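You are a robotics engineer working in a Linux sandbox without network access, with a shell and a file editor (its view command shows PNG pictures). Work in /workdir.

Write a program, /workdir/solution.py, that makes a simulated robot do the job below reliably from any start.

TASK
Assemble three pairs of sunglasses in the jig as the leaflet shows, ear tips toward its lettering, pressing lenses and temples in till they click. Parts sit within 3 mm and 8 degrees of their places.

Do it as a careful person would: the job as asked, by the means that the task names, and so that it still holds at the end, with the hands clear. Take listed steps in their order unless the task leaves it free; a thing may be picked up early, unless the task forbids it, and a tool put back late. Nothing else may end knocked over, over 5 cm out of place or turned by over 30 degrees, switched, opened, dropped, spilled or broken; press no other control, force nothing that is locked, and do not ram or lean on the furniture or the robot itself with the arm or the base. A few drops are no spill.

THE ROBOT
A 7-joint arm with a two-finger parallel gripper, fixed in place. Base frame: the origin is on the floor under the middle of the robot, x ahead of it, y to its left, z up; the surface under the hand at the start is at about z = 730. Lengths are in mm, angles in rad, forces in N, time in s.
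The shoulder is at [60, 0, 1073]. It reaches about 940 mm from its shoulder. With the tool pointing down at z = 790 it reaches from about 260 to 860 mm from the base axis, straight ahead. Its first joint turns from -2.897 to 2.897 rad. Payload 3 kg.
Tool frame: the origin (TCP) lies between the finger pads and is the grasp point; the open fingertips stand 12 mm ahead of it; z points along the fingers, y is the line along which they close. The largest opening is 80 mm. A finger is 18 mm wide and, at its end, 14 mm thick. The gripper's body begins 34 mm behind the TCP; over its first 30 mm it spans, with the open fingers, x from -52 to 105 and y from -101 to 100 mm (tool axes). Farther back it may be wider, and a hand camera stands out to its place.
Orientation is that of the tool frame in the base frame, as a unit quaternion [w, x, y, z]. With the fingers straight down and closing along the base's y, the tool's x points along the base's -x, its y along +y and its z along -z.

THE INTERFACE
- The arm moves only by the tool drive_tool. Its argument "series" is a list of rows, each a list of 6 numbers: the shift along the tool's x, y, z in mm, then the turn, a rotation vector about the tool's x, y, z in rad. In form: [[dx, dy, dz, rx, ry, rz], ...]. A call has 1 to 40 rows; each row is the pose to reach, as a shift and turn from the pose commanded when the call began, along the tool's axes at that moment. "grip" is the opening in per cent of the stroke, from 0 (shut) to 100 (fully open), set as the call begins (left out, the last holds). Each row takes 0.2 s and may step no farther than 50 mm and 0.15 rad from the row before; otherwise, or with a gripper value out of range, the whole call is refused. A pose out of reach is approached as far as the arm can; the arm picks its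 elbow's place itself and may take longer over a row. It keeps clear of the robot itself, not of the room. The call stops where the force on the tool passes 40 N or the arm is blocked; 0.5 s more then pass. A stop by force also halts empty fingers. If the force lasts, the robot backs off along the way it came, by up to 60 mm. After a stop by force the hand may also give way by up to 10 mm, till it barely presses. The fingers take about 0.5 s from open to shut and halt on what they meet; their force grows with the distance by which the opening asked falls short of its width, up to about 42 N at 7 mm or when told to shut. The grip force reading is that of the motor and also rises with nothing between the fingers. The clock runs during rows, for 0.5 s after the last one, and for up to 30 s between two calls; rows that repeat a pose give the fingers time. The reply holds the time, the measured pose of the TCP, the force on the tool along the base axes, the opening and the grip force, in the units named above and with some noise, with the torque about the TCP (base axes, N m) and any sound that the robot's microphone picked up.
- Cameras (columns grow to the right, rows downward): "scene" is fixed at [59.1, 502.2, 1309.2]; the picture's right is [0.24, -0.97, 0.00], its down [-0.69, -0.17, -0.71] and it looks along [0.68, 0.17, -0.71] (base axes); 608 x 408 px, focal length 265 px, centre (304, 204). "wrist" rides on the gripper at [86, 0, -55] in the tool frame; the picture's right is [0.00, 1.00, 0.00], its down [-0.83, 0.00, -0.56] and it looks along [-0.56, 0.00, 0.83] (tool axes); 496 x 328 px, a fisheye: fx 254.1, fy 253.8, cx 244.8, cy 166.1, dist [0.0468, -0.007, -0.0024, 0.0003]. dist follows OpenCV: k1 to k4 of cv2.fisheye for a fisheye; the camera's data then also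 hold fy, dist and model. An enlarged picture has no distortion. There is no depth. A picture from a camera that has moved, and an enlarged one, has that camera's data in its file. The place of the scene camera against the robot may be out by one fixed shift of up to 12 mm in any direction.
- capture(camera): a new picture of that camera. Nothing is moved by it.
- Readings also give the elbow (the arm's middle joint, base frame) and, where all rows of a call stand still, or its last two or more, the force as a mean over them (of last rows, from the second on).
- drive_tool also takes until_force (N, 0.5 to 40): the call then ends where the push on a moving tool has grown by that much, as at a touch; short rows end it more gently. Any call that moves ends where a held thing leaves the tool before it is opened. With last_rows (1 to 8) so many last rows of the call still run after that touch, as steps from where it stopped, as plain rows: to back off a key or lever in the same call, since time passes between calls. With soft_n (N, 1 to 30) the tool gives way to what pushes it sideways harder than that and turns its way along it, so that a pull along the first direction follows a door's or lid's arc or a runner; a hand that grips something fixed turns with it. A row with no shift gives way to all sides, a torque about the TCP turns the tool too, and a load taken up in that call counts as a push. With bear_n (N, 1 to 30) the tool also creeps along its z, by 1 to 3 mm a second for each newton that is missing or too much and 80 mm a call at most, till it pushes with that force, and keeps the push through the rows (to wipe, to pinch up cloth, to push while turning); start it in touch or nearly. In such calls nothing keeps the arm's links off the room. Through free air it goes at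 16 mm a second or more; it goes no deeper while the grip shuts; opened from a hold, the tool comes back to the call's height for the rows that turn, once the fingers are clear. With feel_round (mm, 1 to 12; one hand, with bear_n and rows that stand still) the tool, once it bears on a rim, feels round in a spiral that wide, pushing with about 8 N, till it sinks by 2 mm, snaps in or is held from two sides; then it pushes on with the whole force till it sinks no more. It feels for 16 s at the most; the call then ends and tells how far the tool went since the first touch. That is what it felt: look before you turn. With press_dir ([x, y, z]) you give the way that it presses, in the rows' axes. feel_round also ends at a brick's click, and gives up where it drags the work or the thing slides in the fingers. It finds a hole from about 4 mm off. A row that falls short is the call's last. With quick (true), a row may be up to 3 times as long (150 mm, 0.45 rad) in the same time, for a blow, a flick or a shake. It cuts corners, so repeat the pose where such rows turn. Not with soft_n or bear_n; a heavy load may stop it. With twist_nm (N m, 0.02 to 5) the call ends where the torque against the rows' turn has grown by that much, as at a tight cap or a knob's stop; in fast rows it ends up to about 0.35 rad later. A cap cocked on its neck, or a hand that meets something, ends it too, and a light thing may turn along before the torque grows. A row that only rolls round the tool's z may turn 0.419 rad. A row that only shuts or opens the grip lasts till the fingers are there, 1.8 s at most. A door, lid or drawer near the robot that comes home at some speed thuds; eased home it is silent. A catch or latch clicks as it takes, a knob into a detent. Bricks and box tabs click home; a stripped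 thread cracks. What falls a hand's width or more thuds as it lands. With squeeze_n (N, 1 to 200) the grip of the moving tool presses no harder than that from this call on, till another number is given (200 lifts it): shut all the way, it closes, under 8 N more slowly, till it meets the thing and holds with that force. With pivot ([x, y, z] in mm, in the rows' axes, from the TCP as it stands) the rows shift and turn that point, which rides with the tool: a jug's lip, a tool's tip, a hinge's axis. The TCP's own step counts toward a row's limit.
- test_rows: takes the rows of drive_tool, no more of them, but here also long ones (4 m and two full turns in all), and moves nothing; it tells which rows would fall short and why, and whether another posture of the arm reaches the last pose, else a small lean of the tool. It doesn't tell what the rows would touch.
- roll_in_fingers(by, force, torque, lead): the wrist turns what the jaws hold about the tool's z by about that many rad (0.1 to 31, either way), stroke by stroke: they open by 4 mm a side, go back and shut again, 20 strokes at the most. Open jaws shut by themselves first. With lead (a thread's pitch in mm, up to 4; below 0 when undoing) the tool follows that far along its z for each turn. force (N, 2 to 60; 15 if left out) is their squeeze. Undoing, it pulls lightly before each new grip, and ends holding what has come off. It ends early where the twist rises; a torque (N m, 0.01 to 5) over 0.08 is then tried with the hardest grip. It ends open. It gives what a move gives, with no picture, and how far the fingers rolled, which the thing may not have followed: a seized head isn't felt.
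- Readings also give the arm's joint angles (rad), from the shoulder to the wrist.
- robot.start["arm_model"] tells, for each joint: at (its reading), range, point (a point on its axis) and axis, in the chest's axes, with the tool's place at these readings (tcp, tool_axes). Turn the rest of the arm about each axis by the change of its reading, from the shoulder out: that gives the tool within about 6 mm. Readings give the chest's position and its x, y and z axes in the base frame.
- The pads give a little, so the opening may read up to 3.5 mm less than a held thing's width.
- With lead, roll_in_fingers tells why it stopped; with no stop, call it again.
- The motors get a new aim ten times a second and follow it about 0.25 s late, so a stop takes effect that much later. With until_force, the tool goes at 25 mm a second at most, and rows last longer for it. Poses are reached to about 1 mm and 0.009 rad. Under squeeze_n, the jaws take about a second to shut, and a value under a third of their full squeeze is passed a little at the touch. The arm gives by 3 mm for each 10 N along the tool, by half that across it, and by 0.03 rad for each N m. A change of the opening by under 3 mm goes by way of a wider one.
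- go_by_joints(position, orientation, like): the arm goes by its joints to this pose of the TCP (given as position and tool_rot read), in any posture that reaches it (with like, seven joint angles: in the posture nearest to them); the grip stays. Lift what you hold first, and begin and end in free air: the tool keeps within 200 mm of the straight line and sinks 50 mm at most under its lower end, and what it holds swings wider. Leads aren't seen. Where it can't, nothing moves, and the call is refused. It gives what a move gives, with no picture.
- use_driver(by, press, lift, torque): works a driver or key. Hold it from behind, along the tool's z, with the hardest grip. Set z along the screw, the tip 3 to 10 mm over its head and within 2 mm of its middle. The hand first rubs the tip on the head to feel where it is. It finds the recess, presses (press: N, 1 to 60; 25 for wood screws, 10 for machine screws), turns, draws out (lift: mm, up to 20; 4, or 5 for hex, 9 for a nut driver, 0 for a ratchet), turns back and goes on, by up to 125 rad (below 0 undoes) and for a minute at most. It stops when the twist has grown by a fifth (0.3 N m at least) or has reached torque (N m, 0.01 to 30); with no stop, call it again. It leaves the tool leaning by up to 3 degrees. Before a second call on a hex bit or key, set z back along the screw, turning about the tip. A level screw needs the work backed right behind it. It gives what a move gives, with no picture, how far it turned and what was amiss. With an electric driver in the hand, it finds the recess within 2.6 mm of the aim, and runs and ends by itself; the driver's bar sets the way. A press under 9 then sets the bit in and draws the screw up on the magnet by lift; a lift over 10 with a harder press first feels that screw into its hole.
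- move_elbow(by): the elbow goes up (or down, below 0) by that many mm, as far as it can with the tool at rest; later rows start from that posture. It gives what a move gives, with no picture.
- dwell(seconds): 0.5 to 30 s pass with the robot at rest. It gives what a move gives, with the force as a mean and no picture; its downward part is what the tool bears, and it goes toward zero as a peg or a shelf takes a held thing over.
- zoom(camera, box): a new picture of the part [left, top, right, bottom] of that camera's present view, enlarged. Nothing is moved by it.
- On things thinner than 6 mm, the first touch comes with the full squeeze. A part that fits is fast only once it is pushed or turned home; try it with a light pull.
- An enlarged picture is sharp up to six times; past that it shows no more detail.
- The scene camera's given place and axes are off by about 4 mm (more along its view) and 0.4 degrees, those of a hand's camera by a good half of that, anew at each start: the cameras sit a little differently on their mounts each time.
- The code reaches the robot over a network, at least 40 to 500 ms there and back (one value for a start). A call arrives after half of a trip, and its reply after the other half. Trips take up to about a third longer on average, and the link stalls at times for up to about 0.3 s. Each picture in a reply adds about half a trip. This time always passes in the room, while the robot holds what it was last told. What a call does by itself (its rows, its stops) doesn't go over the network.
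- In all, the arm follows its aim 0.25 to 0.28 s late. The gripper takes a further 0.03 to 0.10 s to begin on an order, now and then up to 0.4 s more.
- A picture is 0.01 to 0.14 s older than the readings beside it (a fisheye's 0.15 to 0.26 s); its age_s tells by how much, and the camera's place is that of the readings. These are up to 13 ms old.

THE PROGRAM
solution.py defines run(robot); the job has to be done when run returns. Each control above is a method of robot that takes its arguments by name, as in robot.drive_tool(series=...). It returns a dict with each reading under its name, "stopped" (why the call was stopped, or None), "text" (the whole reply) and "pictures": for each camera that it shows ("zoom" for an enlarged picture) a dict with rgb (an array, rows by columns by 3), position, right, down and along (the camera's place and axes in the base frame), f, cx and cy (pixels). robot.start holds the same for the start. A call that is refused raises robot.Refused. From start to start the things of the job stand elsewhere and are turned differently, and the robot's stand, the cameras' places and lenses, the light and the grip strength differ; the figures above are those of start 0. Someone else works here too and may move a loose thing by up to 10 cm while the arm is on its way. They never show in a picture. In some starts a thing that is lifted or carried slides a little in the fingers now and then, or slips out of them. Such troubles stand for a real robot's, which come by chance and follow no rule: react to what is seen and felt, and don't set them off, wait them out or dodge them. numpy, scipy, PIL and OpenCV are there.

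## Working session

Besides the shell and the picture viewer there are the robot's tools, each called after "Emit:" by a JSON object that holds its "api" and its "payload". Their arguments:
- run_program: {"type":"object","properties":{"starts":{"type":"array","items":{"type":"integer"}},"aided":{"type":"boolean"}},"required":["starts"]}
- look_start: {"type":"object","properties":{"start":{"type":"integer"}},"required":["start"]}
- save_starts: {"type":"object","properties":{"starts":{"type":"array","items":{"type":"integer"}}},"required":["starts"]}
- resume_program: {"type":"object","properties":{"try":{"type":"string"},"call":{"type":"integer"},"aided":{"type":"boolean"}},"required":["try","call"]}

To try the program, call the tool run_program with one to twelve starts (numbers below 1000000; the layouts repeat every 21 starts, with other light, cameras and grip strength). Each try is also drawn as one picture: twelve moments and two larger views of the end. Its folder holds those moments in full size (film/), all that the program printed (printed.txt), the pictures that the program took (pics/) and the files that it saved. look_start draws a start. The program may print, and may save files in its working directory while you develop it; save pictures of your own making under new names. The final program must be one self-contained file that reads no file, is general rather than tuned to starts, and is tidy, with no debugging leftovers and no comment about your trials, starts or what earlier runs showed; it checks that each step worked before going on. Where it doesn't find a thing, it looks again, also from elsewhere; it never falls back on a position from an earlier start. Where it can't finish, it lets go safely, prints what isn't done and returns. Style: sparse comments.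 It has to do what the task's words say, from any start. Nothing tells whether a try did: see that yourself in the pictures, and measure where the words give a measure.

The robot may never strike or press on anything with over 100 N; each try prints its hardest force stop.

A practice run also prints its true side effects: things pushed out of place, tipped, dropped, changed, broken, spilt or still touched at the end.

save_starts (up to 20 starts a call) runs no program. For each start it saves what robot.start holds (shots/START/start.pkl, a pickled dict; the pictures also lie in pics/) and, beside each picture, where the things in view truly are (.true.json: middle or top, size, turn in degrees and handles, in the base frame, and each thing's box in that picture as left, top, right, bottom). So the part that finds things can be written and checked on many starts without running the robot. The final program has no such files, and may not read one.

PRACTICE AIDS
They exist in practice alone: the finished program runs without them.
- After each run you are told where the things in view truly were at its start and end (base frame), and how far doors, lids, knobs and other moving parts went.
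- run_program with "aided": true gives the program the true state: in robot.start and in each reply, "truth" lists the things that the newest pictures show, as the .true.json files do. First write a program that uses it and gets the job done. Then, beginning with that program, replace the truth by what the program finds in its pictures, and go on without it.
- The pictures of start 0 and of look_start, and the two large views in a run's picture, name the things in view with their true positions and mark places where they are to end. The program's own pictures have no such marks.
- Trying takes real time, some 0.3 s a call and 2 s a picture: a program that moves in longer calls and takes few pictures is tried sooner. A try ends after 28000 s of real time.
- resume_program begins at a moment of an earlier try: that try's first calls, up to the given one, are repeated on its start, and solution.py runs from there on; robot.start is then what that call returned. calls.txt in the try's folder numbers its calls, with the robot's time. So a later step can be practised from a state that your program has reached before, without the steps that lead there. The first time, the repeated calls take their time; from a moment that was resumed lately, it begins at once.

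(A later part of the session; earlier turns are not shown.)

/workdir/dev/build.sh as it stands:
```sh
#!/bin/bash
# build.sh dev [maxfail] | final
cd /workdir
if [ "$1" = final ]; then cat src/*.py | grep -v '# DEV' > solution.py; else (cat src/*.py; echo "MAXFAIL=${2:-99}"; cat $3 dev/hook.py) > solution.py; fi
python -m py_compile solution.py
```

```bash
cd /workdir && cat src/c_arm.py src/d_parts.py
```

```text
# ---------------------------------------------------------------- the arm

class Trouble(Exception):
    """A step did not work out."""


def bearing_of(T):
    return np.degrees(np.arctan2(T[1, 3], T[0, 3] - SHOULDER[0]))


def hand_angles(T):
    """Lean (about base x and y) and yaw of a tool pose, the yaw within the wrist's range."""
    upright = pose(axes=(T @ DOWN)[:3, :3])
    middle = 45 + bearing_of(T)
    yaw = middle + (yaw_of(upright) - middle + 180) % 360 - 180
    return np.r_[np.degrees(to_row(upright @ turn(z=-yaw))[3:5]), yaw]


def hand_pose(position, lean_x=0.0, lean_y=0.0, yaw=0.0):
    return pose(position) @ turn(lean_x, lean_y) @ turn(z=yaw) @ DOWN


def path(A, B, step, angle=7):
    a, b = (np.r_[T[:3, 3], hand_angles(T)] for T in (A, B))
    count = int(max(norm((b - a)[:3]) / step, norm((b - a)[3:]) / angle)) + 1
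    return [hand_pose(v[:3], *v[3:]) for v in np.linspace(a, b, count + 1)[1:]]


def wrist_of(T):
    """Where the wrist stands in the tool frame."""
    inward = carry(inv(T), SHOULDER)[:2]
    return np.r_[88 * inward / norm(inward), -207]


def in_reach(T):
    stretch = norm(carry(T, wrist_of(T)) - SHOULDER)
    return 250 < stretch < 706 and abs(hand_angles(T)[2] - bearing_of(T) - 45) < 148


def hand_boxes(T, opening):
    """Boxes that hold the hand, in the tool frame: low corner, high corner and the gap to keep."""
    y, wrist = opening / 2, wrist_of(T)
    finger = [(-8.5, y, -9, 8.5, y + 14, 12, 0.8), (-11, y + 6, -22, 11, y + 28, -9, 4),
              (-12, y + 15, -34, 12, y + 42, -22, 6)]
    other = [(x0, -y1, z0, x1, -y0, z1, gap) for x0, y0, z0, x1, y1, z1, gap in finger]
    body = [(-23, -101, -130, 23, 101, -34, 10), (-53, -35, -113, 0, 35, -49, 10), (0, -35, -113, 32, 35, -60, 10)]
    camera = [(30, -20, -98, 80, 20, -62, 10), (75, -20, -90, 117, 20, -62, 10), (82, -20, -62, 106, 20, -51, 10)]
    arm = [(-47, -47, -260, 47, 47, -112, 12), (*(wrist - [50, 50, 64]), *(wrist + [50, 50, 64]), 12)]
    return np.array(finger + other + body + camera + arm)


def crowding(T, boxes, obstacles):
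    """How near the table or obstacles (x, y, z, radius) come: 0 is clear, 1 a touch, 2 an overlap of 1 mm."""
    lo, hi, gap = boxes[:, :3], boxes[:, 3:6], boxes[:, 6]
    room = T[2, 3] + np.minimum(lo * T[2, :3], hi * T[2, :3]).sum(1) - TABLE
    close = obstacles[(obstacles[:, 2] + obstacles[:, 3] > TABLE + (room - gap).min())
                      & (abs(obstacles[:, :2] - T[:2, 3]).max(1) < 300)]
    if len(close):
        points = carry(inv(T), close[:, :3]).T[:, None]
        outside = np.maximum(lo.T[..., None] - points, points - hi.T[..., None]).max(0)
        room = np.minimum(room, (outside - close[:, 3]).min(1))
    return max(0.0, (1 - room / gap).max(), 1 - room.min())


class Arm:
    def __init__(self, robot):
        self.robot = robot
        self.clicks = 0
        self.note(robot.start)
        self.aim = self.at
        self.fisheye = robot.start["pictures"]["wrist"]
        self.mount = Mount(inv(self.at) @ camera_pose(self.fisheye))

    def note(self, reply):
        w, x, y, z = reply["tool_rot"]
        self.at = pose(reply["position"], Rotation.from_quat([x, y, z, w]).as_matrix())
        self.opening, self.joints, self.stopped = reply["gripper_width"], reply["joint angles"], reply["stopped"]
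        sounds = " ".join(line for line in reply["text"].splitlines() if line.startswith("heard"))
        self.clicks += "snap" in sounds or "click" in sounds
        self.still = False

    def rest(self):
        if not self.still:
            self.note(self.robot.dwell(seconds=0.5))
            self.still = True

    def rows(self, poses):
        return [to_row(inv(self.aim) @ T).tolist() for T in poses]

    def reaches(self, *goals):
        poses = [T for A, B in zip((self.aim, *goals), goals) for T in path(A, B, 100, 20)]
        return "short" not in self.robot.test_rows(series=self.rows(poses))["text"]

    def follow(self, poses, **options):
        reply = self.robot.drive_tool(series=self.rows(poses), **options)
        self.note(reply)
        cut_short = self.stopped or "short" in reply["text"]
        self.aim = self.at if cut_short else poses[-1]
        return not cut_short

    def line(self, T, step=40.0, **options):
        """Go straight to a pose; False where the move ended early."""
        poses = path(self.aim, T, step)
        return all(self.follow(poses[i:i + 24], **options) for i in range(0, len(poses), 24))

    def move(self, T, **options):
        if not self.line(T, **options) and (self.stopped or not near(self.at, T, 12, 5)):
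            raise Trouble(self.stopped or "a pose is out of reach")

    def feel(self, T, force, step=1.2):
        """Creep to a pose; False where something resists on the way."""
        return self.line(T, step, until_force=force, soft_n=30)

    def settle(self, T):
        """A short joint move, which ends nearer to its goal than rows do."""
        x, y, z, w = Rotation.from_matrix(T[:3, :3]).as_quat().tolist()
        self.note(self.robot.go_by_joints(position=T[:3, 3].tolist(), orientation=[w, x, y, z], like=self.joints))
        self.aim = self.at if self.stopped else T
        if self.stopped:
            raise Trouble(self.stopped)

    def align(self, goal, held, tolerance):
        """Bring a pose that rides with the tool over its goal, sideways within a tolerance."""
        T, tries, nudge = goal @ inv(held), [], np.zeros(2)
        for k in range(5):
            self.settle(shift(*nudge, 0.35 * k) @ T)
            self.rest()
            error = (self.at @ held - goal)[:2, 3]
            if norm(error) < tolerance:
                return
            tries.append((norm(error), self.aim))
            nudge = 0.5 * (nudge - error)
        self.settle(min(tries, key=lambda t: t[0])[1])

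    def grip(self, opening, squeeze=200):
        self.follow([self.aim], grip=float(np.clip(opening / 0.8, 0, 100)), squeeze_n=squeeze)
        return self.opening

    def look(self, point, radius):
        """An enlarged picture of what lies within a radius of a point."""
        self.rest()
        eye = self.fisheye
        q = carry(inv(self.at @ self.mount.given @ self.mount.error), point)
        angle = np.arctan2(norm(q[:2]), q[2])
        angle *= 1 + sum(k * angle ** (2 * i + 2) for i, k in enumerate(eye["dist"]))
        size = np.array(eye["rgb"].shape[1::-1])
        half = min(eye["f"] * np.arctan(radius / norm(q)), size[1] / 2)
        centre = ([eye["cx"], eye["cy"]] + eye["f"] * angle * q[:2] / (norm(q[:2]) + 1e-9)).clip(half, size - half)
        reply = self.robot.zoom(camera="wrist", box=np.r_[centre - half, centre + half].tolist())
        return View(reply["pictures"]["zoom"], self.mount, self.opening)


# ---------------------------------------------------------------- the parts

# A tool pose in the part's frame. Only from a final grasp can the part be fitted; others lay it aside.
Grasp = namedtuple("Grasp", "pose opening cost final")


def pinch(tips, yaw, lean=0.0):
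    return pose(tips) @ turn(z=yaw) @ turn(y=lean) @ DOWN @ shift(z=-FINGERTIP)


def corner_pinch(corner, yaw, lean):
    return pinch(corner, yaw, lean) @ shift(x=9 * np.sign(lean))


class Part:
    symmetries = [np.eye(4)]
    faces = [np.eye(4)]

    def __init__(self, name, colour, shape):
        self.name, self.colour, self.shape = name, colour, shape
        self.pose, self.done, self.seen, self.attempts = None, False, False, 0
        self.failed_grasps, self.false_finds = [], []

    def visible(self, T):
        """The shape to look for when the part rests at a pose."""
        return self.shape

    def stands(self, T):
        return False

    def slack(self, T):
        """How far a single close look may correct the pose."""
        return 3, 3, 0.1, 0.5, 0.5, 3

    def middle(self, T=None):
        return carry(self.pose if T is None else T, self.shape.middle)

    def refit(self, T, views, slack, reaches=(10, 7, 5, 3, 3)):
        views = [view for view in views if view.shows(self.middle(T))]
        T, score = fit(self.visible(T), T, views, slack, reaches) if len(views) > 1 else (T, 0.0)
        return self.bedded(T), score

    def bedded(self, T):
        """A pose put flat on the table or the jig, if it nearly is."""
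        for face, level in product(self.faces, (TABLE, TABLE + JIG_HEIGHT)):
            lying = T @ inv(face)
            flat = shift(*lying[:2, 3], level) @ turn(z=yaw_of(lying)) @ face
            if norm(carry(flat, self.shape.sparse) - carry(T, self.shape.sparse), axis=1).mean() < 1.2:
                return flat
        return T

    def close_ups(self):
        """Points and radii to look at while the part is held."""
        return [(self.shape.middle, self.shape.radius + 14)]

    def slides(self):
        """Drops and turns in the fingers to start a fit from."""
        return product((0, 6), (0, 8, -8, 20, -20))

    def fit_held(self, T, views):
        return fit(self.shape, T, views, (3, 3, 3, 5, 5, 5))


class Frame(Part):
    squeeze = 25

    def __init__(self, colour):
        super().__init__(f"{colour} frame front", colour, frame_shape(colour, False))
        self.outside = frame_shape(colour, True)

    def visible(self, T):
        return self.outside if self.done else self.shape

    def guesses(self, views, scene):
        for height in (14, 5, 21, 30):
            spots = spot(self.shape, views, scene.area, TABLE + height, headings(180, 6), count=2)
            yield [T @ shift(z=4) @ flip for T in spots for flip in headings(360, 180)]

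    def grasps(self):
        found = [Grasp(pinch((0, 0, 0.8), yaw), 40, 0, True) for yaw in (90, -90)]
        for side, yaw, lean, extra in product((1, -1), (0, 90, -90), range(-30, 31, 10), (0, 2)):
            tips = (side * HINGE[0], HINGE[1], RIM_TOP + 0.7 + extra)
            found.append(Grasp(pinch(tips, yaw + 90 - 90 * side, lean), 22, 0.2 + abs(lean) / 100 + extra / 8, False))
        return found


class Lens(Part):
    squeeze = 18
    places = [shift(side * EYE, 0, LEDGE + 0.5) for side in (-1, 1)]

    def __init__(self, colour):
        super().__init__(f"{LENS_TINTS[colour]} lens", colour, lens_shape(colour))
        self.round = RIMS[colour][0] == RIMS[colour][1]
        self.symmetries = headings(360, 30 if self.round else 180)
        # On a ground of its own tint, only the dark line along its edge shows.
        self.edge = Shape(ring(colour, [(-1.3, LENS_THICK / 2), (0.2, LENS_THICK / 2)]), "black")

    def spots(self, shape, views, area, height, count):
        lies = [turn(z=90)] if self.round else headings(180, 10)
        return spot(shape, views, area, TABLE + height + LENS_THICK / 2, lies, 1.5, count)

    def guesses(self, views, scene):
        for height, shape in product((POST_TOP, 0, 13, 6, 18), (self.shape, self.edge)):
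            yield self.spots(shape, views, scene.area, height, 5)

    def grasps(self):
        a, b, _ = RIMS[self.colour]
        ways = product(self.symmetries, ((0, b), (90, a)), (0, -20, 20), (10, 4), (0.9, 2))
        return [Grasp(spin @ corner_pinch((0, 0, z), yaw, lean), 2 * half + spare,
                      abs(lean) / 50 + (10 - spare) / 20 + (z - 0.9) / 2, yaw == lean == 0)
                for spin, (yaw, half), lean, spare, z in ways if not (self.round and yaw)]


class Temple(Part):
    squeeze = 200
    places = [shift(side * HINGE[0], HINGE[1], HINGE[2] - PEG) for side in (-1, 1)]
    faces = [shift(-70, 0, TEMPLE_THICK / 2) @ turn(x=roll) @ turn(y=90) for roll in (0, 180)]

    def __init__(self, colour):
        super().__init__(f"{colour} temple", colour, temple_shape(colour))
        self.top, self.ends = temple_shape(colour, (0, 38)), temple_shape(colour, (7.8, 136.3))

    def stands(self, T):
        return tilt_of(T) < 20

    def visible(self, T):
        return self.top if self.stands(T) else self.shape

    def slack(self, T):
        return (2, 0.3, 0.15, 0.3, 0.5, 0.5) if self.stands(T) else (0.1, 3, 3, 3, 0.1, 0.5)

    def close_ups(self):
        return [((0, 0, 15), 42), ((0, -10, 118), 32)]

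    def slides(self):
        return product((0, 4, 8, 12, 16, -4), (0, 4, -4, 8, -8, 12, -12, 16, -16))

    def fit_held(self, T, views):
        T, score = fit(self.shape, T, views, (3, 3, 3, 5, 5, 5))
        return T, score * (1 + match(self.ends, T, views, 6)) / 2

    def guesses(self, views, scene):
        ys, zs = TEMPLE_CUTS.reshape(-1, 2, 2).mean(1).T
        spine = [(0, np.interp(z, zs, ys), z) for z in range(44, 135, 10)]
        racked = shift(z=TABLE + RACK_FLOOR) @ turn(z=yaw_of(scene.jig)) @ turn(x=1.5)
        yield [T @ racked for T in spot_upright(self.colour, views, scene.area, carry(racked, spine))]
        for height in (2, 15, 9, 22, 32):
            yield [T for face in self.faces
                   for T in spot(self.shape, views, scene.area, TABLE + height,
                                 [spin @ pose(axes=face[:3, :3]) for spin in headings(360, 3)], count=4)]

    def grasps(self):
        found = [Grasp(pinch((0, -9, 120), 90, -lean) @ shift(z=FINGERTIP), 18, abs(lean - 15) / 50, True)
                 for lean in range(-30, 51, 5)]
        for face in self.faces:
            hook = shift(0, -14.6, 125.7) @ turn(x=38) @ shift(z=-70) @ inv(face)
            found += [Grasp(hook @ corner_pinch((0, 0, 0.7), yaw, lean), 20, 0.3, True)
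                      for yaw, lean in ((0, 45), (180, -28))]
            found += [Grasp(inv(face) @ corner_pinch((x, 0, 0.7), yaw, lean), 18, abs(x) / 200 + abs(lean) / 100, False)
                      for x, yaw, lean in product(range(-50, 16, 13), (0, 180), (0, -25, 25, 40))]
        return found


class Scene:
    """What is known of the jig, the parts and the things around them."""

    def __init__(self):
        self.jig, self.clutter, self.area = None, np.zeros((0, 4)), ((200, 960), (-800, 800))
        self.frames = {colour: Frame(colour) for colour in STATIONS}
        self.lenses = [Lens(colour) for colour in STATIONS for _ in range(2)]
        self.temples = [Temple(colour) for colour in STATIONS for _ in range(2)]
        self.parts = [*self.frames.values(), *self.lenses, *self.temples]

    def find_jig(self, views):
        top = TABLE + JIG_HEIGHT
        for T in spot(JIG, views, self.area, top, [turn(z=a) for a in range(-125, -55)], 3.0, 2):
            T[2, 3] = top
            T, score = fit(JIG, T, views, (10, 10, 0.03, 0.01, 0.01, 3), (12, 7, 4))
            if score > 0.2:
                self.jig, self.area = T, (self.area[0], (T[1, 3] - 460, T[1, 3] + 520))
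                return

    def taken(self, part, T):
        """Whether another part of this kind is known to be at a pose."""
        kin = [other for other in self.parts if type(other) is type(part) and other.pose is not None]
        return any(norm((other.middle() - part.middle(T)) * [1, 1, 0.4]) < part.shape.radius / 4
                   for other in kin if other is not part)

    def bare_rim(self, lens, T, views):
        """Whether what looks like a lens is only the rim of a frame front."""
        for frame in self.frames.values():
            if frame.pose is None or all(norm((frame.pose @ place - T)[:2, 3]) > 6 for place in lens.places):
                continue
            if not frame.done or frame.colour != lens.colour:
                return True
            points = np.vstack([lens.middle(T), carry(frame.pose, [(-60, -24, 0), (0, 24, 0), (60, -24, 0)])])
            colours = [view.sample(view.rgb, points) + 1 for view in views if view.shows(points)]
            return not colours or np.median([(c[0] / np.median(c[1:], 0)).min() for c in colours]) > 0.85
        return False

    def search(self, part, views):
        best = 0.48
        for guesses in chain([self.seats(part)], part.guesses(views, self)):
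            for guess in guesses:
                if self.taken(part, guess):
                    continue
                T, score = part.refit(guess, views, (8, 8, 8, 20, 20, 20))
                score -= 0.1 * sum(near(T, other, 10, 180) for other in part.false_finds)
                if score > best and not (self.taken(part, T) or part in self.lenses and self.bare_rim(part, T, views)):
                    part.pose, best = T, score
            log('search', part.name, round(best, 2), part.pose is not None and P6(part.pose))  # DEV
            if best > (0.78 if part in self.temples else 0.64):
                return

    def update(self, views):
        for part in self.parts:
            if part.pose is None:
                continue
            T, score = part.refit(part.pose, views, (3, 3, 3, 5, 5, 5), (6, 4, 3))
            log('confirm', part.name, part.done, round(score, 2), P6(inv(part.pose) @ T))  # DEV
            part.seen = score > 0.3 and near(T, part.pose, 4, 10)
            joined = sum(other.done for other in self.parts if other.colour == part.colour) > 1
            if not (part.done and (part.seen or joined)):
                part.pose, part.done = T if score > 0.7 + 0.1 * len(part.false_finds) else None, False
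        # Coloured parts look dark too, so they are found before the black ones.
        for group in (self.frames.values(), self.lenses, self.temples):
            for part in reversed(group):
                if part.pose is None:
                    self.search(part, views)
        points = relief(views)
        over_jig = (abs(carry(inv(self.jig), points)[:, :2]) < JIG.hi[:2]).all(1)
        points = points[~over_jig & (cKDTree(self.models()[:, :3]).query(points)[0] > 12)]
        # Low points are uncertain in height; tall ones may be the neck of something wider.
        self.clutter = np.c_[points, np.where(points[:, 2] > TABLE + 50, 10, -6)]

    def models(self, without=None):
        top = list(product(np.linspace(JIG.lo[0], JIG.hi[0], 80), np.linspace(JIG.lo[1], JIG.hi[1], 12), (0, -6)))
        sets = [carry(self.jig, top)] + [carry(self.jig @ pose(place), PINS.points[::4]) for place in STATIONS.values()]
        for part in self.parts:
            if part is not without and part.pose is not None:
                sets.append(carry(part.pose, part.shape.sparse))
        points = np.vstack(sets)
        return np.c_[points, np.zeros(len(points))]

    def obstacles(self, without=None):
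        return self.clutter if self.jig is None else np.vstack([self.clutter, self.models(without)])

    def blockers(self, frame):
        """The other frame fronts that lie over this one's station."""
        station = inv(self.jig @ pose(STATIONS[frame.colour]))
        return [other for other in self.frames.values() if other is not frame and other.pose is not None
                and (abs(carry(station @ other.pose, other.shape.sparse)[:, :2]) < frame.shape.hi[:2] + 6).all(1).any()]

    def seats(self, part):
        """The free places that a part may end in."""
        if isinstance(part, Frame):
            return [] if self.blockers(part) else [self.jig @ pose(STATIONS[part.colour])]
        frame = self.frames[part.colour]
        return [frame.pose @ place for place in part.places if frame.done and not self.taken(part, frame.pose @ place)]

    def spare_places(self, part):
        """Places on the table before the jig, where a part may be laid for a new grip."""
        return [self.jig @ shift(x, y, -JIG_HEIGHT) @ spin @ face
                for x, y, spin, face in product(range(-240, 241, 120), (-230, -270), headings(360, 45), part.faces)]


# ---------------------------------------------------------------- planning

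Plan = namedtuple("Plan", "cost grasp goal final")


def effort(A, B):
    return norm(A[:3, 3] - B[:3, 3]) / 4000 + abs(hand_angles(A)[2] - hand_angles(B)[2]) / 1000


def load_crowding(part, T, obstacles):
    return crowding(T, np.r_[part.shape.lo, part.shape.hi, 14][None], obstacles)


class Planner:
    """Weighs the ways to bring one part to a seat, directly or by way of a new grip on the table."""
    REGRIP, DEAD_END = 1.2, 30.0

    def __init__(self, scene, part):
        self.scene, self.part, self.others = scene, part, scene.obstacles(part)
        self.grasps = part.grasps()
        self.endings = [Plan(self.seat_cost(grasp, seat @ spin) + 0.1 * rank, grasp, seat @ spin, True)
                        for rank, seat in enumerate(scene.seats(part))
                        for grasp in self.grasps if grasp.final for spin in part.symmetries]
        self.endings = [plan for plan in self.endings if plan.cost < self.DEAD_END]

    def seat_cost(self, grasp, seat):
        T = seat @ grasp.pose
        if not in_reach(T) or isinstance(self.part, Lens) and abs(T[:3, 1] @ self.scene.jig[:3, 0]) > 0.2:
            return np.inf
        return crowding(shift(z=4) @ T, hand_boxes(T, grasp.opening), self.others) ** 2

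    def pick_cost(self, grasp, at):
        T = at @ grasp.pose
        way = [T, T @ shift(z=-APPROACH / 2), T @ shift(z=-APPROACH), shift(z=60) @ T @ shift(z=-APPROACH)]
        if T[2, 2] > -0.6 or not all(map(in_reach, way)):
            return np.inf
        own = carry(at, self.part.shape.sparse)
        around = np.vstack([self.others, np.c_[own, np.zeros(len(own))]])
        tight = max(crowding(P, hand_boxes(P, grasp.opening), around) for P in way)
        return grasp.cost + 1 + T[2, 2] + tight ** 2 if tight < 3 else np.inf

    def direct(self, at, endings):
        return [plan._replace(cost=plan.cost + self.pick_cost(plan.grasp, at)
                              + effort(at @ plan.grasp.pose, plan.goal @ plan.grasp.pose)) for plan in endings]

    def aside(self):
        part, plans = self.part, []
        picks = [(self.pick_cost(grasp, part.pose) + self.distrust(grasp), grasp) for grasp in self.grasps]
        picks = sorted(picks, key=lambda pick: pick[0])[:4]
        endings = sorted(self.endings, key=lambda plan: plan.cost + plan.grasp.cost)[:8]
        for place in self.scene.spare_places(part):
            if load_crowding(part, shift(z=14) @ place, self.others + [0, 0, 14, 10]) > 0.5:
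                continue
            later = min([plan.cost for plan in self.direct(place, endings)] + [self.DEAD_END])
            for cost, grasp in picks:
                cost += self.pick_cost(grasp, place) / 4 + effort(part.pose @ grasp.pose, place @ grasp.pose)
                plans.append(Plan(cost + self.REGRIP + later, grasp, place, False))
        return plans

    def distrust(self, grasp):
        return 0.4 * sum(near(grasp.pose, other, 5, 15) for other in self.part.failed_grasps)

    def plans(self):
        """The possible ways, best first."""
        plans = [plan._replace(cost=plan.cost + self.distrust(plan.grasp))
                 for plan in self.direct(self.part.pose, self.endings)]
        if all(plan.cost > self.REGRIP for plan in plans):
            plans += self.aside()
        limit = self.DEAD_END if self.scene.seats(self.part) else np.inf
        return sorted((plan for plan in plans if plan.cost < limit), key=lambda plan: plan.cost)
```

```bash
cd /workdir && cat src/e_job.py; cat dev/t10.py dev/sub.py dev/replay.py
```

```text
# ---------------------------------------------------------------- the job

class Job:
    ATTEMPTS = 8

    def __init__(self, robot):
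        self.arm, self.scene = Arm(robot), Scene()
        self.calibrated = False
        self.part, self.held, self.origin = None, None, None

    # Looking about

    def sweep(self, offset):
        stops = [turn(z=bearing) @ hand_pose((480 - offset, 0, 1060)) for bearing in np.linspace(46, -24, 6)]
        stops += [turn(z=bearing) @ hand_pose((670 - offset, 0, 1030), 0, 15) for bearing in np.linspace(-30, 40, 7)]
        stops += [hand_pose((630 - offset, y + offset, 1000), 0, -20) for y in np.linspace(560, -270, 9)]
        self.travel(stops[0])
        self.arm.grip(80)
        views = []
        for T in stops:
            self.arm.move(T)
            views.append(self.arm.look(carry(T, (-75, 0, 310)), 205))
        return views

    def calibrate(self, views):
        """Measure the camera's mount by looking at the lenses from all sides."""
        scene, flat = self.scene, (10, 10, 0.03, 0.01, 0.01, 10)
        lenses = [(lens.shape, T) for lens in scene.lenses[::2]
                  for T in lens.spots(lens.shape, views, scene.area, POST_TOP, 2)]
        nearest = sorted((T[:3, 3] for _, T in lenses), key=lambda p: norm(p - scene.jig[:3, 3]))
        target, views = np.mean(nearest[:2], 0), list(views)
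        for yaw, lean in ((-70, 0), (0, 22), (0, -22), (90, 0), (160, 0)):
            self.travel(hand_pose(target, 0, lean, yaw) @ shift(-20, 0, -100))
            views.append(self.arm.look(target, 75))
        sightings = [(shape, T, flat, views) for shape, T in [(JIG, scene.jig)] + lenses]
        scene.jig, self.calibrated = calibrate(self.arm.mount, sightings)[0], True
        log('mount', np.round(to_row(self.arm.mount.error), 4).tolist(), 'jig', P6(scene.jig))  # DEV

    def survey(self):
        scene = self.scene
        for offset in (0, 50):
            views = self.sweep(offset)
            if scene.jig is None:
                scene.find_jig(views)
            if scene.jig is None:
                continue
            if not self.calibrated:
                self.calibrate(views)
            scene.update(views)
            if all(part.seen if part.done else part.pose is not None for part in scene.parts):
                return

    def locate(self, part):
        """Refine the pose of a part from close by."""
        shape = part.visible(part.pose)
        T, score = fit(shape, part.pose, [self.arm.look(part.middle(), shape.radius + 14)], part.slack(part.pose))
        log('locate', round(score, 2), P6(inv(part.pose) @ T))  # DEV
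        if score < 0.4 or not near(T, part.pose, 10, 12):
            part.false_finds.append(part.pose)
            raise Trouble("it is not where it was")
        part.pose = T

    # Carrying

    def travel(self, T):
        """Go up, across and down, no higher than the things on the way ask for."""
        arm, obstacles = self.arm, self.scene.obstacles(self.part)

        def clear(P):
            boxes = hand_boxes(P, arm.opening)
            boxes[:, 6] = 12
            load = load_crowding(self.part, P @ self.held, obstacles) if self.part else 0
            return max(crowding(P, boxes, obstacles), load) < 0.2

        lowest = max(arm.aim[2, 3], T[2, 3])
        for z in np.arange(lowest, max(lowest, TABLE + 330) + 1, 12):
            up, over = (shift(z=z - P[2, 3]) @ P for P in (arm.aim, T))
            if all(map(clear, path(up, over, 15))):
                break
        for P in (up, over, T):
            if not near(arm.aim, P, 0.5, 0.3):
                arm.move(P, step=30 if self.part else 45)

    def pick(self, part, grasp):
        arm, standing = self.arm, part.stands(part.pose)
        arm.grip(grasp.opening)
        self.travel(part.pose @ grasp.pose @ shift(z=-APPROACH))
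        self.locate(part)
        T, gap = part.pose @ grasp.pose, 36 if standing else 14
        part.failed_grasps.append(grasp.pose)
        arm.settle(T @ shift(z=-gap))
        if not arm.feel(T, 4, gap / 9) and not near(arm.at, T, 2, 3):
            arm.move(T @ shift(z=-APPROACH))
            raise Trouble("the fingers met something")
        if arm.grip(0, part.squeeze) < 1.5:
            raise Trouble("the fingers shut on nothing")
        self.part, self.held, self.origin = part, inv(arm.at) @ part.pose, part.pose
        part.pose, part.false_finds = None, []
        arm.move(shift(z=48 if standing else 25) @ arm.aim, step=8, soft_n=3 if standing else 30)
        if standing:
            self.travel(self.in_lane(arm.aim @ self.held) @ inv(self.held))
        self.inspect()
        part.failed_grasps = []

    def in_lane(self, T):
        """A pose moved into the lane between the jig and the rack."""
        return pose((LANE - carry(inv(self.scene.jig), T[:3, 3])[1]) * self.scene.jig[:3, 1]) @ T

    def inspect(self):
        """Measure how the part lies in the fingers."""
        arm, part = self.arm, self.part
        arm.rest()
        if arm.opening < 1.5:
            raise Trouble("it slipped out of the fingers")
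        views = [arm.look(carry(arm.at @ self.held, point), radius) for point, radius in part.close_ups()]
        best, least = None, 0.45
        for drop, angle in part.slides():
            T, score = part.fit_held(shift(z=-drop) @ arm.at @ turn(y=angle) @ self.held, views)
            if score > least:
                best, least = T, score
            if least > 0.85:
                break
        log('in hand', round(least, 2), drop, angle, best is not None and P6(inv(arm.at @ self.held) @ best))  # DEV
        if best is None:
            raise Trouble("it can't be made out in the fingers")
        self.held = inv(arm.at) @ best
        return views

    def hover(self, goal):
        """Hold the part at a pose, looking again if it has slid in the fingers."""
        for _ in range(3):
            self.arm.settle(goal @ inv(self.held))
            views = self.inspect()
            if near(self.arm.at @ self.held, goal, 3.5, 4):
                break
        return views

    def release(self):
        arm = self.arm
        self.part.pose, self.part = arm.at @ self.held, None
        arm.grip(arm.opening + 9)
        arm.move(arm.aim @ shift(z=-APPROACH), step=12, soft_n=30)

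    def lay(self, place):
        arm, gap = self.arm, 48 if self.part.stands(place) else 20
        self.travel(shift(z=gap) @ place @ inv(self.held))
        arm.settle(shift(z=gap - 6) @ place @ inv(self.held))
        arm.feel(shift(z=-10) @ place @ inv(self.held), 3, 1.5)
        self.release()

    # Fitting

    def track_frame(self, colour, views):
        """Refresh the pose of a frame front in the jig; gives how it changed."""
        frame = self.scene.frames[colour]
        T, score = fit(frame.outside, frame.pose, views, (2, 2, 0.01, 0.01, 0.01, 0.15), (12, 7, 4, 3))
        log('frame', round(score, 2), P6(inv(frame.pose) @ T))  # DEV
        if score < 0.3 or not near(T, frame.pose, 4, 3):
            raise Trouble("its frame front has moved")
        change, frame.pose = T @ inv(frame.pose), T
        return change

    def fit_frame(self, frame, seat):
        arm = self.arm
        self.travel(shift(z=22) @ seat @ inv(self.held))
        views = self.hover(shift(z=13) @ seat)
        pins, score = fit(PINS, seat, views, (2, 0.01, 0.01, 0.01, 0.01, 0.01), (8, 5, 3))
        log('pins', round(score, 2), P6(inv(seat) @ pins))  # DEV
        if score > 0.3 and near(pins, seat, 2.5, 1):
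            seat = pins
        arm.align(shift(z=7) @ seat, self.held, 0.6)
        arm.feel(shift(z=0.7) @ seat @ inv(self.held), 4)
        log('down', P6(inv(seat) @ arm.at @ self.held))  # DEV
        self.release()
        views = [arm.look(seat[:3, 3], 88)]
        T, score = fit(frame.shape, frame.pose, views, (3, 3, 3, 5, 5, 5))
        log('laid', round(score, 2), P6(inv(seat) @ T))  # DEV
        hinges = [HINGE, HINGE * [-1, 1, 1]]
        if score < 0.5 or abs(carry(inv(seat) @ T, hinges) - hinges).max() > 2.3:
            raise Trouble("it does not lie between the pins")
        frame.pose, frame.done = seat, True
        self.track_frame(frame.colour, views)

    def fit_lens(self, lens, seat):
        arm, clicks = self.arm, self.arm.clicks
        self.travel(shift(z=28) @ seat @ inv(self.held))
        self.hover(shift(z=14) @ seat)
        seat = self.track_frame(lens.colour, [arm.look(seat[:3, 3], 48)]) @ seat
        arm.align(shift(z=5) @ seat, self.held, 0.35)
        arm.feel(shift(z=-1) @ seat @ inv(self.held), 3, 0.8)
        log('down', P6(inv(seat) @ arm.at @ self.held))  # DEV
        self.release()
        self.press_lens(lens, seat, clicks)

    def press_lens(self, lens, seat, clicks):
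        arm = self.arm
        T, score = fit(lens.shape, seat, [arm.look(seat[:3, 3], 38)], (3, 3, 3, 5, 5, 5))
        log('laid', round(score, 2), P6(inv(seat) @ T))  # DEV
        if score < 0.35 or not near(T, seat, 4.5, 10):
            raise Trouble("it does not lie in its rim")
        lens.pose = T
        arm.grip(0)
        top = hand_pose(carry(seat, (0, 0, LENS_THICK + FINGERTIP)), yaw=hand_angles(arm.aim)[2])
        arm.settle(shift(z=6) @ top)
        if self.press(top, clicks):
            lens.pose, lens.done = seat, True
        arm.move(shift(z=30) @ top, step=12, soft_n=30)
        if not lens.done:
            lens.pose = None
            raise Trouble("it did not click")

    def fit_temple(self, temple, seat):
        arm, clicks = self.arm, self.arm.clicks
        above = shift(z=PEG + 26) @ seat
        if temple.stands(arm.at @ self.held):
            self.travel(self.in_lane(above) @ inv(self.held))
        self.travel(above @ inv(self.held))
        self.inspect()
        for across, along in ((0, 0), (0, 0), (0, 1.3), (0, -1.3), (0.8, 0), (-0.8, 0), (0, 2.6), (0, -2.6)):
            views = self.hover(shift(z=PEG + 7) @ seat)
            seat = self.track_frame(temple.colour, views[:1]) @ seat
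            arm.align(shift(z=PEG + 2) @ seat @ shift(across, along), self.held, 0.35)
            arm.feel(shift(z=-PEG - 3) @ arm.aim, 4, 0.9)
            height = (inv(seat) @ arm.at @ self.held)[2, 3]
            log('down', P6(inv(seat) @ arm.at @ self.held))  # DEV
            home = shift(z=-height) @ arm.at
            if height < PEG - 1.2 and self.press(home, clicks):
                temple.done = True
                self.release()
                temple.pose = seat
                return
            arm.move(shift(z=PEG + 7) @ home, step=3, soft_n=30)
        raise Trouble("it did not go into its hinge")

    def press(self, home, clicks):
        """Push down ever harder till a click is heard, unless the part stays well above its place."""
        arm = self.arm
        for force in (8, 15, 24):
            if arm.clicks > clicks:
                break
            arm.feel(shift(z=-1 - force / 3) @ home, force, 1)
            if arm.at[2, 3] > home[2, 3] + 4:
                break
        log('pressed', P6(inv(home) @ arm.at), arm.clicks - clicks)  # DEV
        return arm.clicks > clicks

    # The whole

    def next_part(self):
        """The leaflet's order, but a part that gives trouble waits for the others of its step."""
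        scene = self.scene
        todo = [part for part in scene.parts if not part.done and part.pose is not None and part.attempts < self.ATTEMPTS]
        in_the_way = [other for part in todo if isinstance(part, Frame) for other in scene.blockers(part)]

        def rank(part):
            if isinstance(part, Frame):
                return 0, part.attempts // 3, not scene.seats(part), -part.pose[2, 3]
            colour = list(STATIONS).index(part.colour)
            if isinstance(part, Lens):
                return 1, colour, part.attempts // 3, -part.pose[1, 3]
            return 2, part.attempts // 4, colour, -part.attempts, -part.pose[1, 3]

        return min((part for part in todo if scene.seats(part) or part in in_the_way), key=rank, default=None)

    def handle(self, part):
        arm = self.arm
        part.attempts += 1
        if isinstance(part, Lens) and part.attempts % 2 == 0:
            for seat, spin in product(self.scene.seats(part), part.symmetries):
                if near(part.pose, seat @ spin, 3.5, 16 if part.round else 8):
                    arm.grip(50)
                    self.travel(hand_pose(carry(seat, (0, 0, 60)), yaw=90))
                    return self.press_lens(part, seat, arm.clicks)
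        plans = Planner(self.scene, part).plans()
        plan = next((p for p in plans[:12] if arm.reaches(part.pose @ p.grasp.pose, p.goal @ p.grasp.pose)), None)
        if plan is None:
            raise Trouble("no way to grasp it")
        log('plan', part.name, [p is plan for p in plans].index(True), round(plan.cost, 2), P6(plan.grasp.pose), np.round(hand_angles(part.pose @ plan.grasp.pose)), P6(plan.goal), plan.final)  # DEV
        self.pick(part, plan.grasp)
        if not plan.final:
            self.lay(plan.goal)
            part.pose = plan.goal
            return self.locate(part)
        return {Frame: self.fit_frame, Lens: self.fit_lens, Temple: self.fit_temple}[type(part)](part, plan.goal)

    def attempt(self, name, step, *arguments):
        try:
            step(*arguments)
            return True
        except (Trouble, self.arm.robot.Refused) as trouble:
            print(f"{name}: {str(trouble).split(';')[0]}")
            log('TROUBLE', name, trouble)  # DEV
            count_trouble()  # DEV
            return False

    def put_back(self):
        if self.arm.grip(0, self.part.squeeze) > 1.5:
            self.lay(self.origin)
        self.part = None

    def put_down(self):
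        self.arm.feel(shift(z=TABLE - self.arm.at[2, 3]) @ self.arm.aim, 3, 3)
        self.release()

    def let_go(self):
        for step in (self.put_back, self.put_down):
            if self.part:
                self.attempt("letting go", step)
        self.part = None

    def work(self):
        while True:
            for _ in range(3):
                if self.attempt("looking about", self.survey):
                    break
            part = self.next_part()
            if part is None:
                return
            while part and self.attempt(part.name, self.handle, part):
                part = self.next_part()
            self.let_go()


def run(robot):
    job = Job(robot)
    job.work()
    missing = [part.name for part in job.scene.parts if not (part.done and part.seen)]
    print("Not fitted, or not seen in place: " + ", ".join(missing) if missing else "All three pairs are assembled.")
__name__='x'; exec(open('/workdir/dev/t9.py').read())
for st in (2,3,14):
    j,sc=fresh(st); print(st,sc.jig[1,3])
    while (p:=j.next_part()):
        p.attempts+=1
        if p in sc.temples:
            keep=p.pose; out=[]
            for f in p.faces:
                t=time.time()
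                p.pose=shift(585,sc.jig[1,3]-60,730)@turn(z=80)@f; p.pose=shift(380,sc.jig[1,3]-60,730)@turn(z=170)@f; s=''
                for _ in range(3):
                    pl=Planner(sc,p).plans()
                    if not pl: s+=' NONE'; break
                    b=pl[0]; s+=f' {"seat" if b.final else "park"}{b.cost:.1f} {np.round(hand_angles(p.pose@b.grasp.pose)).astype(int)}>{np.round(hand_angles(b.goal@b.grasp.pose)).astype(int)} y{b.goal[1,3]-sc.jig[1,3]:.0f}'; p.pose=b.goal
                    if b.final: break
                print('  ',p.name[:3],s,round(time.time()-t),flush=True)
            p.pose=keep
        b=Planner(sc,p).plans()[0]; p.pose=b.goal; p.done=b.final
def sub(f,a,b):
    f='/workdir/'+f
    s=open(f).read(); assert s.count(a)==1,(f,a,s.count(a)); open(f,'w').write(s.replace(a,b))
exec(open('/workdir/dev/lib.py').read())
import re,os
def log(*a): print('  ',*a)
def first_scene(run,quiet=True):
    global log
    txt=open(f'/workdir/runs/{run}/trace.txt').read()
    m=re.search(r'# mount (\[.*?\]) jig \((\[.*?\]), (\[.*?\])',txt); err,p,e=[eval(g) for g in m.groups()]
    V,mt,raw=views_of(run,err)
    j=Job.__new__(Job); j.scene=sc=Scene(); sc.jig=pose(p)@turn(z=e[0]); j.part=None
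    l=log
    if quiet: log=lambda *a:None
    sc.update(list(V.values())[:21]); log=l
    return j,V,raw
def topview(sc,out=None):
    im=np.full((600*1,1100,3),255,np.uint8)
    for pts,col in ((sc.models(),None),(sc.clutter,1)):
        for x,y,z,r in pts[np.argsort(pts[:,2])]:
            c=(170,170,170) if col is None else cv2.applyColorMap(np.uint8([[np.clip((z-730)*3,0,255)]]),cv2.COLORMAP_JET)[0,0].tolist()
            cv2.circle(im,(int(700-y),int(950-x)),1+(col is not None),c,-1)
    return im
def crops(vs,p,r=60,s=300):
    out=[]
    for v in vs:
        if v.shows(p):
            u,w=v.project(np.array(p,float)).astype(int); im=cv2.copyMakeBorder(v.rgb[...,::-1].astype(np.uint8),r,r,r,r,0)
            out.append(cv2.resize(im[w:w+2*r,u:u+2*r],(s,s),interpolation=cv2.INTER_CUBIC))
    return out
def load_sweeps(run):
    """views of the sweeps only"""
    txt=open(f'/workdir/runs/{run}/trace.txt').read()
    err,p,e=[eval(g) for g in re.search(r'# mount (\[.*?\]) jig \((\[.*?\]), (\[.*?\])',txt).groups()]
    raw,start=load(run)
    w,x,y,z=start['tool_rot']; at=pose(start['position'],Rotation.from_quat([x,y,z,w]).as_matrix())
    m=Mount(inv(at)@camera_pose(start['pictures']['wrist'])); m.error=from_row(np.array(err))
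    ns=[n for n,r in raw.items() if r['position'][2]>1020 and r['w']>75]
    k=21 if run<'015' else 22
    return [ns[i:i+k] for i in range(0,len(ns),k)],(lambda n: View(raw[n],m,raw[n]['w'])),raw,pose(p)@turn(z=e[0])
def run_views(run):
    txt=open(f'/workdir/runs/{run}/trace.txt').read()
    m=re.search(r'# mount (\[.*?\]) jig \((\[.*?\]), (\[.*?\])',txt); err,p,e=[eval(g) for g in m.groups()]
    V,mt,raw=views_of(run,err); return V,raw,pose(p)@turn(z=e[0])
def sweeps(V):
    ns=[n for n,v in V.items() if v.tool[2,3]>985]; return [ns[i:i+21] for i in range(0,len(ns),21)]
```

```bash
cd /workdir && dev/build.sh dev 6 && cat dev/t9.py && nproc
```

```text
exec(open('/workdir/dev/replay.py').read())
import time
D=pickle.load(open('dev/sc1.pkl','rb'))|pickle.load(open('dev/sc2.pkl','rb'))
def fresh(st):
    j=Job.__new__(Job); j.scene=sc=Scene(); sc.jig,sc.clutter,ps=D[st]
    for p,T in zip(sc.parts,ps): p.pose=T
    if st==8: sc.parts[-1].pose=shift(822.2,261.3,735)@turn(z=-90.6)@turn(x=1.5); sc.parts[-2].pose=shift(823.6,381.5,735)@turn(z=-90.6)@turn(x=1.5)
    return j,sc
if __name__=='__main__':
  for st in D:
    j,sc=fresh(st); t=time.time(); out=[]
    while (p:=j.next_part()):
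        p.attempts+=1; pl=Planner(sc,p).plans()
        if not pl: out.append(p.name[:3]+'NONE'); p.attempts+=3; continue
        b=pl[0]; out.append(f'{p.name[:3]}{"" if b.final else "PARK"}{b.cost:.1f}'+(f'@{hand_angles(p.pose@b.grasp.pose)[1]:.0f}' if p in sc.temples else '')); p.pose=b.goal; p.done=b.final
    print(st,*out,round(time.time()-t),'s',flush=True)
2
```

Emit:
{"api": "run_program", "payload": {"starts": [2,3,11,17], "aided": true}}

```text
start 2: the program ran to its end; ended at 953 s after 699 calls; force stops 0; side effects: none; picture: runs/017_start2/film.png
truly, at the start (base frame, mm): black frame front middle [715.0, 279.0, 750.0], turned 138.0 degrees; red frame front middle [729.0, 67.0, 750.0], turned 104.0 degrees; blue frame front middle [675.0, 473.0, 750.0], turned -26.0 degrees; square sun lens middle [516.0, 423.0, 754.0], turned -87.0 degrees; square sun lens middle [529.0, 184.0, 754.0], turned -87.0 degrees; round sun lens middle [512.0, 503.0, 754.0], turned -87.0 degrees; round sun lens middle [524.0, 263.0, 754.0], turned -87.0 degrees; oval sun lens middle [520.0, 343.0, 754.0], turned -87.0 degrees; oval sun lens middle [533.0, 104.0, 754.0], turned -87.0 degrees; black temple middle [823.0, 305.0, 804.0], turned -90.0 degrees; black temple middle [823.0, 125.0, 804.0], turned -90.0 degrees; red temple middle [823.0, 425.0, 804.0], turned -90.0 degrees; red temple middle [823.0, 185.0, 804.0], turned -90.0 degrees; blue temple middle [823.0, 365.0, 804.0], turned -90.0 degrees; blue temple middle [823.0, 245.0, 804.0], turned -90.0 degrees; green bottle middle [580.0, -70.0, 768.0], turned -95.0 degrees
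truly, at the end (base frame, mm): black frame front middle [660.0, 455.0, 748.0], turned -90.0 degrees; red frame front middle [660.0, 275.0, 748.0], turned -90.0 degrees; blue frame front middle [660.0, 95.0, 748.0], turned -90.0 degrees; square sun lens middle [660.0, 490.0, 746.0], turned -90.0 degrees; square sun lens middle [660.0, 421.0, 746.0], turned -90.0 degrees; round sun lens middle [660.0, 310.0, 746.0], turned -87.0 degrees; round sun lens middle [660.0, 241.0, 746.0], turned -87.0 degrees; oval sun lens middle [660.0, 129.0, 746.0], turned -90.0 degrees; oval sun lens middle [660.0, 60.0, 746.0], turned -90.0 degrees; black temple middle [658.0, 524.0, 817.0], turned -90.0 degrees; black temple middle [658.0, 387.0, 817.0], turned -90.0 degrees; red temple middle [658.0, 207.0, 817.0], turned -89.0 degrees; red temple middle [658.0, 344.0, 817.0], turned -90.0 degrees; blue temple middle [658.0, 163.0, 817.0], turned -90.0 degrees; blue temple middle [658.0, 26.0, 817.0], turned -90.0 degrees; purple cap middle [570.0, -275.0, 742.0], turned 90.0 degrees
red frame front: it is not where it was
All three pairs are assembled.

start 3: the program ran to its end; ended at 754 s after 650 calls; force stops 0; side effects: none; picture: runs/017_start3/film.png
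truly, at the start (base frame, mm): black frame front middle [662.0, 138.0, 748.0], turned -69.0 degrees; red frame front middle [665.0, -34.0, 748.0], turned 107.0 degrees; blue frame front middle [755.0, 443.0, 745.0], turned 57.0 degrees; square sun lens middle [531.0, 291.0, 754.0], turned -102.0 degrees; square sun lens middle [479.0, 56.0, 754.0], turned -102.0 degrees; round sun lens middle [548.0, 369.0, 754.0], turned -102.0 degrees; round sun lens middle [496.0, 134.0, 754.0], turned -102.0 degrees; oval sun lens middle [514.0, 212.0, 754.0], turned -102.0 degrees; oval sun lens middle [462.0, -22.0, 754.0], turned -102.0 degrees; black temple middle [817.0, 172.0, 804.0], turned -92.0 degrees; black temple middle [810.0, -8.0, 804.0], turned -92.0 degrees; red temple middle [822.0, 292.0, 804.0], turned -92.0 degrees; red temple middle [812.0, 52.0, 804.0], turned -92.0 degrees; blue temple middle [819.0, 232.0, 804.0], turned -92.0 degrees; blue temple middle [815.0, 112.0, 804.0], turned -92.0 degrees; lens board middle [505.0, 173.0, 741.0], turned -102.0 degrees
truly, at the end (base frame, mm): black frame front middle [660.0, 355.0, 748.0], turned -90.0 degrees; red frame front middle [660.0, 175.0, 748.0], turned -90.0 degrees; blue frame front middle [757.0, 534.0, 736.0], turned 48.0 degrees; square sun lens middle [531.0, 291.0, 754.0], turned -102.0 degrees; square sun lens middle [479.0, 56.0, 754.0], turned -102.0 degrees; round sun lens middle [496.0, 134.0, 754.0], turned -102.0 degrees; oval sun lens middle [514.0, 212.0, 754.0], turned -102.0 degrees; oval sun lens middle [462.0, -22.0, 754.0], turned -102.0 degrees; black temple middle [817.0, 172.0, 804.0], turned -92.0 degrees; black temple middle [810.0, -8.0, 804.0], turned -92.0 degrees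; red temple middle [822.0, 292.0, 804.0], turned -92.0 degrees; red temple middle [812.0, 52.0, 804.0], turned -92.0 degrees; blue temple middle [819.0, 232.0, 804.0], turned -92.0 degrees; blue temple middle [815.0, 112.0, 804.0], turned -92.0 degrees; pink bottle middle [620.0, -230.0, 768.0], turned -81.0 degrees; blue bottle middle [710.0, -230.0, 768.0], turned -102.0 degrees
blue frame front: it is not where it was
blue frame front: no way to grasp it
blue frame front: no way to grasp it
blue frame front: no way to grasp it
blue frame front: no way to grasp it
blue frame front: no way to grasp it
blue frame front: no way to grasp it
aborted

start 11: the program ran to its end; ended at 773 s after 649 calls; force stops 0; side effects: none; picture: runs/017_start11/film.png
truly, at the start (base frame, mm): black frame front middle [644.0, 376.0, 748.0], turned 109.0 degrees; red frame front middle [760.0, -74.0, 749.0], turned 103.0 degrees; blue frame front middle [752.0, 306.0, 750.0], turned 93.0 degrees; square sun lens middle [529.0, 313.0, 754.0], turned -87.0 degrees; square sun lens middle [540.0, 74.0, 754.0], turned -87.0 degrees; round sun lens middle [525.0, 393.0, 754.0], turned -87.0 degrees; round sun lens middle [537.0, 153.0, 754.0], turned -87.0 degrees; oval sun lens middle [533.0, 233.0, 754.0], turned -87.0 degrees; oval sun lens middle [544.0, -6.0, 754.0], turned -87.0 degrees; black temple middle [828.0, 212.0, 804.0], turned -90.0 degrees; black temple middle [830.0, 32.0, 804.0], turned -90.0 degrees; red temple middle [827.0, 332.0, 804.0], turned -90.0 degrees; red temple middle [829.0, 92.0, 804.0], turned -90.0 degrees; blue temple middle [828.0, 272.0, 804.0], turned -90.0 degrees; blue temple middle [829.0, 152.0, 804.0],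 turned -90.0 degrees; green bottle middle [580.0, -170.0, 768.0], turned -95.0 degrees
truly, at the end (base frame, mm): black frame front middle [660.0, 355.0, 748.0], turned -90.0 degrees; red frame front middle [660.0, 175.0, 748.0], turned -90.0 degrees; blue frame front middle [660.0, -5.0, 748.0], turned -90.0 degrees; square sun lens middle [660.0, 390.0, 746.0], turned -90.0 degrees; square sun lens middle [660.0, 321.0, 746.0], turned -90.0 degrees; round sun lens middle [660.0, 209.0, 746.0], turned -87.0 degrees; round sun lens middle [660.0, 140.0, 746.0], turned -87.0 degrees; oval sun lens middle [660.0, 29.0, 746.0], turned -90.0 degrees; oval sun lens middle [660.0, -40.0, 746.0], turned -90.0 degrees; black temple middle [658.0, 424.0, 817.0], turned -90.0 degrees; black temple middle [658.0, 287.0, 817.0], turned -90.0 degrees; red temple middle [658.0, 244.0, 817.0], turned -90.0 degrees; red temple middle [658.0, 106.0, 817.0], turned -90.0 degrees; blue temple middle [658.0, 63.0, 817.0], turned -90.0 degrees; blue temple middle [658.0, -74.0, 817.0], turned -90.0 degrees; pink bottle middle [620.0, -230.0, 768.0], turned -81.0 degrees
All three pairs are assembled.

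start 17: the program ran to its end; ended at 1222 s after 866 calls; force stops 0; side effects: none; picture: runs/017_start17/film.png
truly, at the start (base frame, mm): black frame front middle [676.0, 211.0, 750.0], turned -5.0 degrees; red frame front middle [710.0, -9.0, 750.0], turned 131.0 degrees; blue frame front middle [699.0, 462.0, 747.0], turned -96.0 degrees; square sun lens middle [523.0, 404.0, 754.0], turned -91.0 degrees; square sun lens middle [518.0, 164.0, 754.0], turned -91.0 degrees; round sun lens middle [524.0, 484.0, 754.0], turned -91.0 degrees; round sun lens middle [520.0, 244.0, 754.0], turned -91.0 degrees; oval sun lens middle [521.0, 324.0, 754.0], turned -91.0 degrees; oval sun lens middle [517.0, 84.0, 754.0], turned -91.0 degrees; black temple middle [819.0, 276.0, 804.0], turned -92.0 degrees; black temple middle [812.0, 96.0, 804.0], turned -92.0 degrees; red temple middle [823.0, 396.0, 804.0], turned -92.0 degrees; red temple middle [814.0, 156.0, 804.0], turned -92.0 degrees; blue temple middle [821.0, 336.0, 804.0], turned -92.0 degrees; blue temple middle [817.0, 216.0, 804.0], turned -92.0 degrees; lens board middle [520.0, 284.0, 741.0], turned -91.0 degrees
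truly, at the end (base frame, mm): black frame front middle [659.0, 405.0, 748.0], turned -90.0 degrees; red frame front middle [659.0, 225.0, 748.0], turned -90.0 degrees; blue frame front middle [660.0, 45.0, 748.0], turned -90.0 degrees; square sun lens middle [660.0, 439.0, 746.0], turned -90.0 degrees; square sun lens middle [659.0, 370.0, 746.0], turned -90.0 degrees; round sun lens middle [660.0, 259.0, 746.0], turned -93.0 degrees; round sun lens middle [659.0, 190.0, 746.0], turned -91.0 degrees; oval sun lens middle [660.0, 80.0, 746.0], turned -90.0 degrees; oval sun lens middle [660.0, 11.0, 746.0], turned -91.0 degrees; black temple middle [658.0, 473.0, 817.0], turned -90.0 degrees; black temple middle [658.0, 336.0, 817.0], turned -90.0 degrees; red temple middle [658.0, 293.0, 817.0], turned -90.0 degrees; red temple middle [658.0, 156.0, 817.0], turned -90.0 degrees; blue temple middle [659.0, 114.0, 817.0], turned -90.0 degrees; blue temple middle [658.0, -23.0, 817.0], turned -90.0 degrees; pink bottle middle [620.0, -180.0, 768.0], turned -81.0 degrees
blue frame front: it is not where it was
green lens: stopped in row 9: the held thing left the tool
grey lens: the held thing left the tool
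All three pairs are assembled.
```

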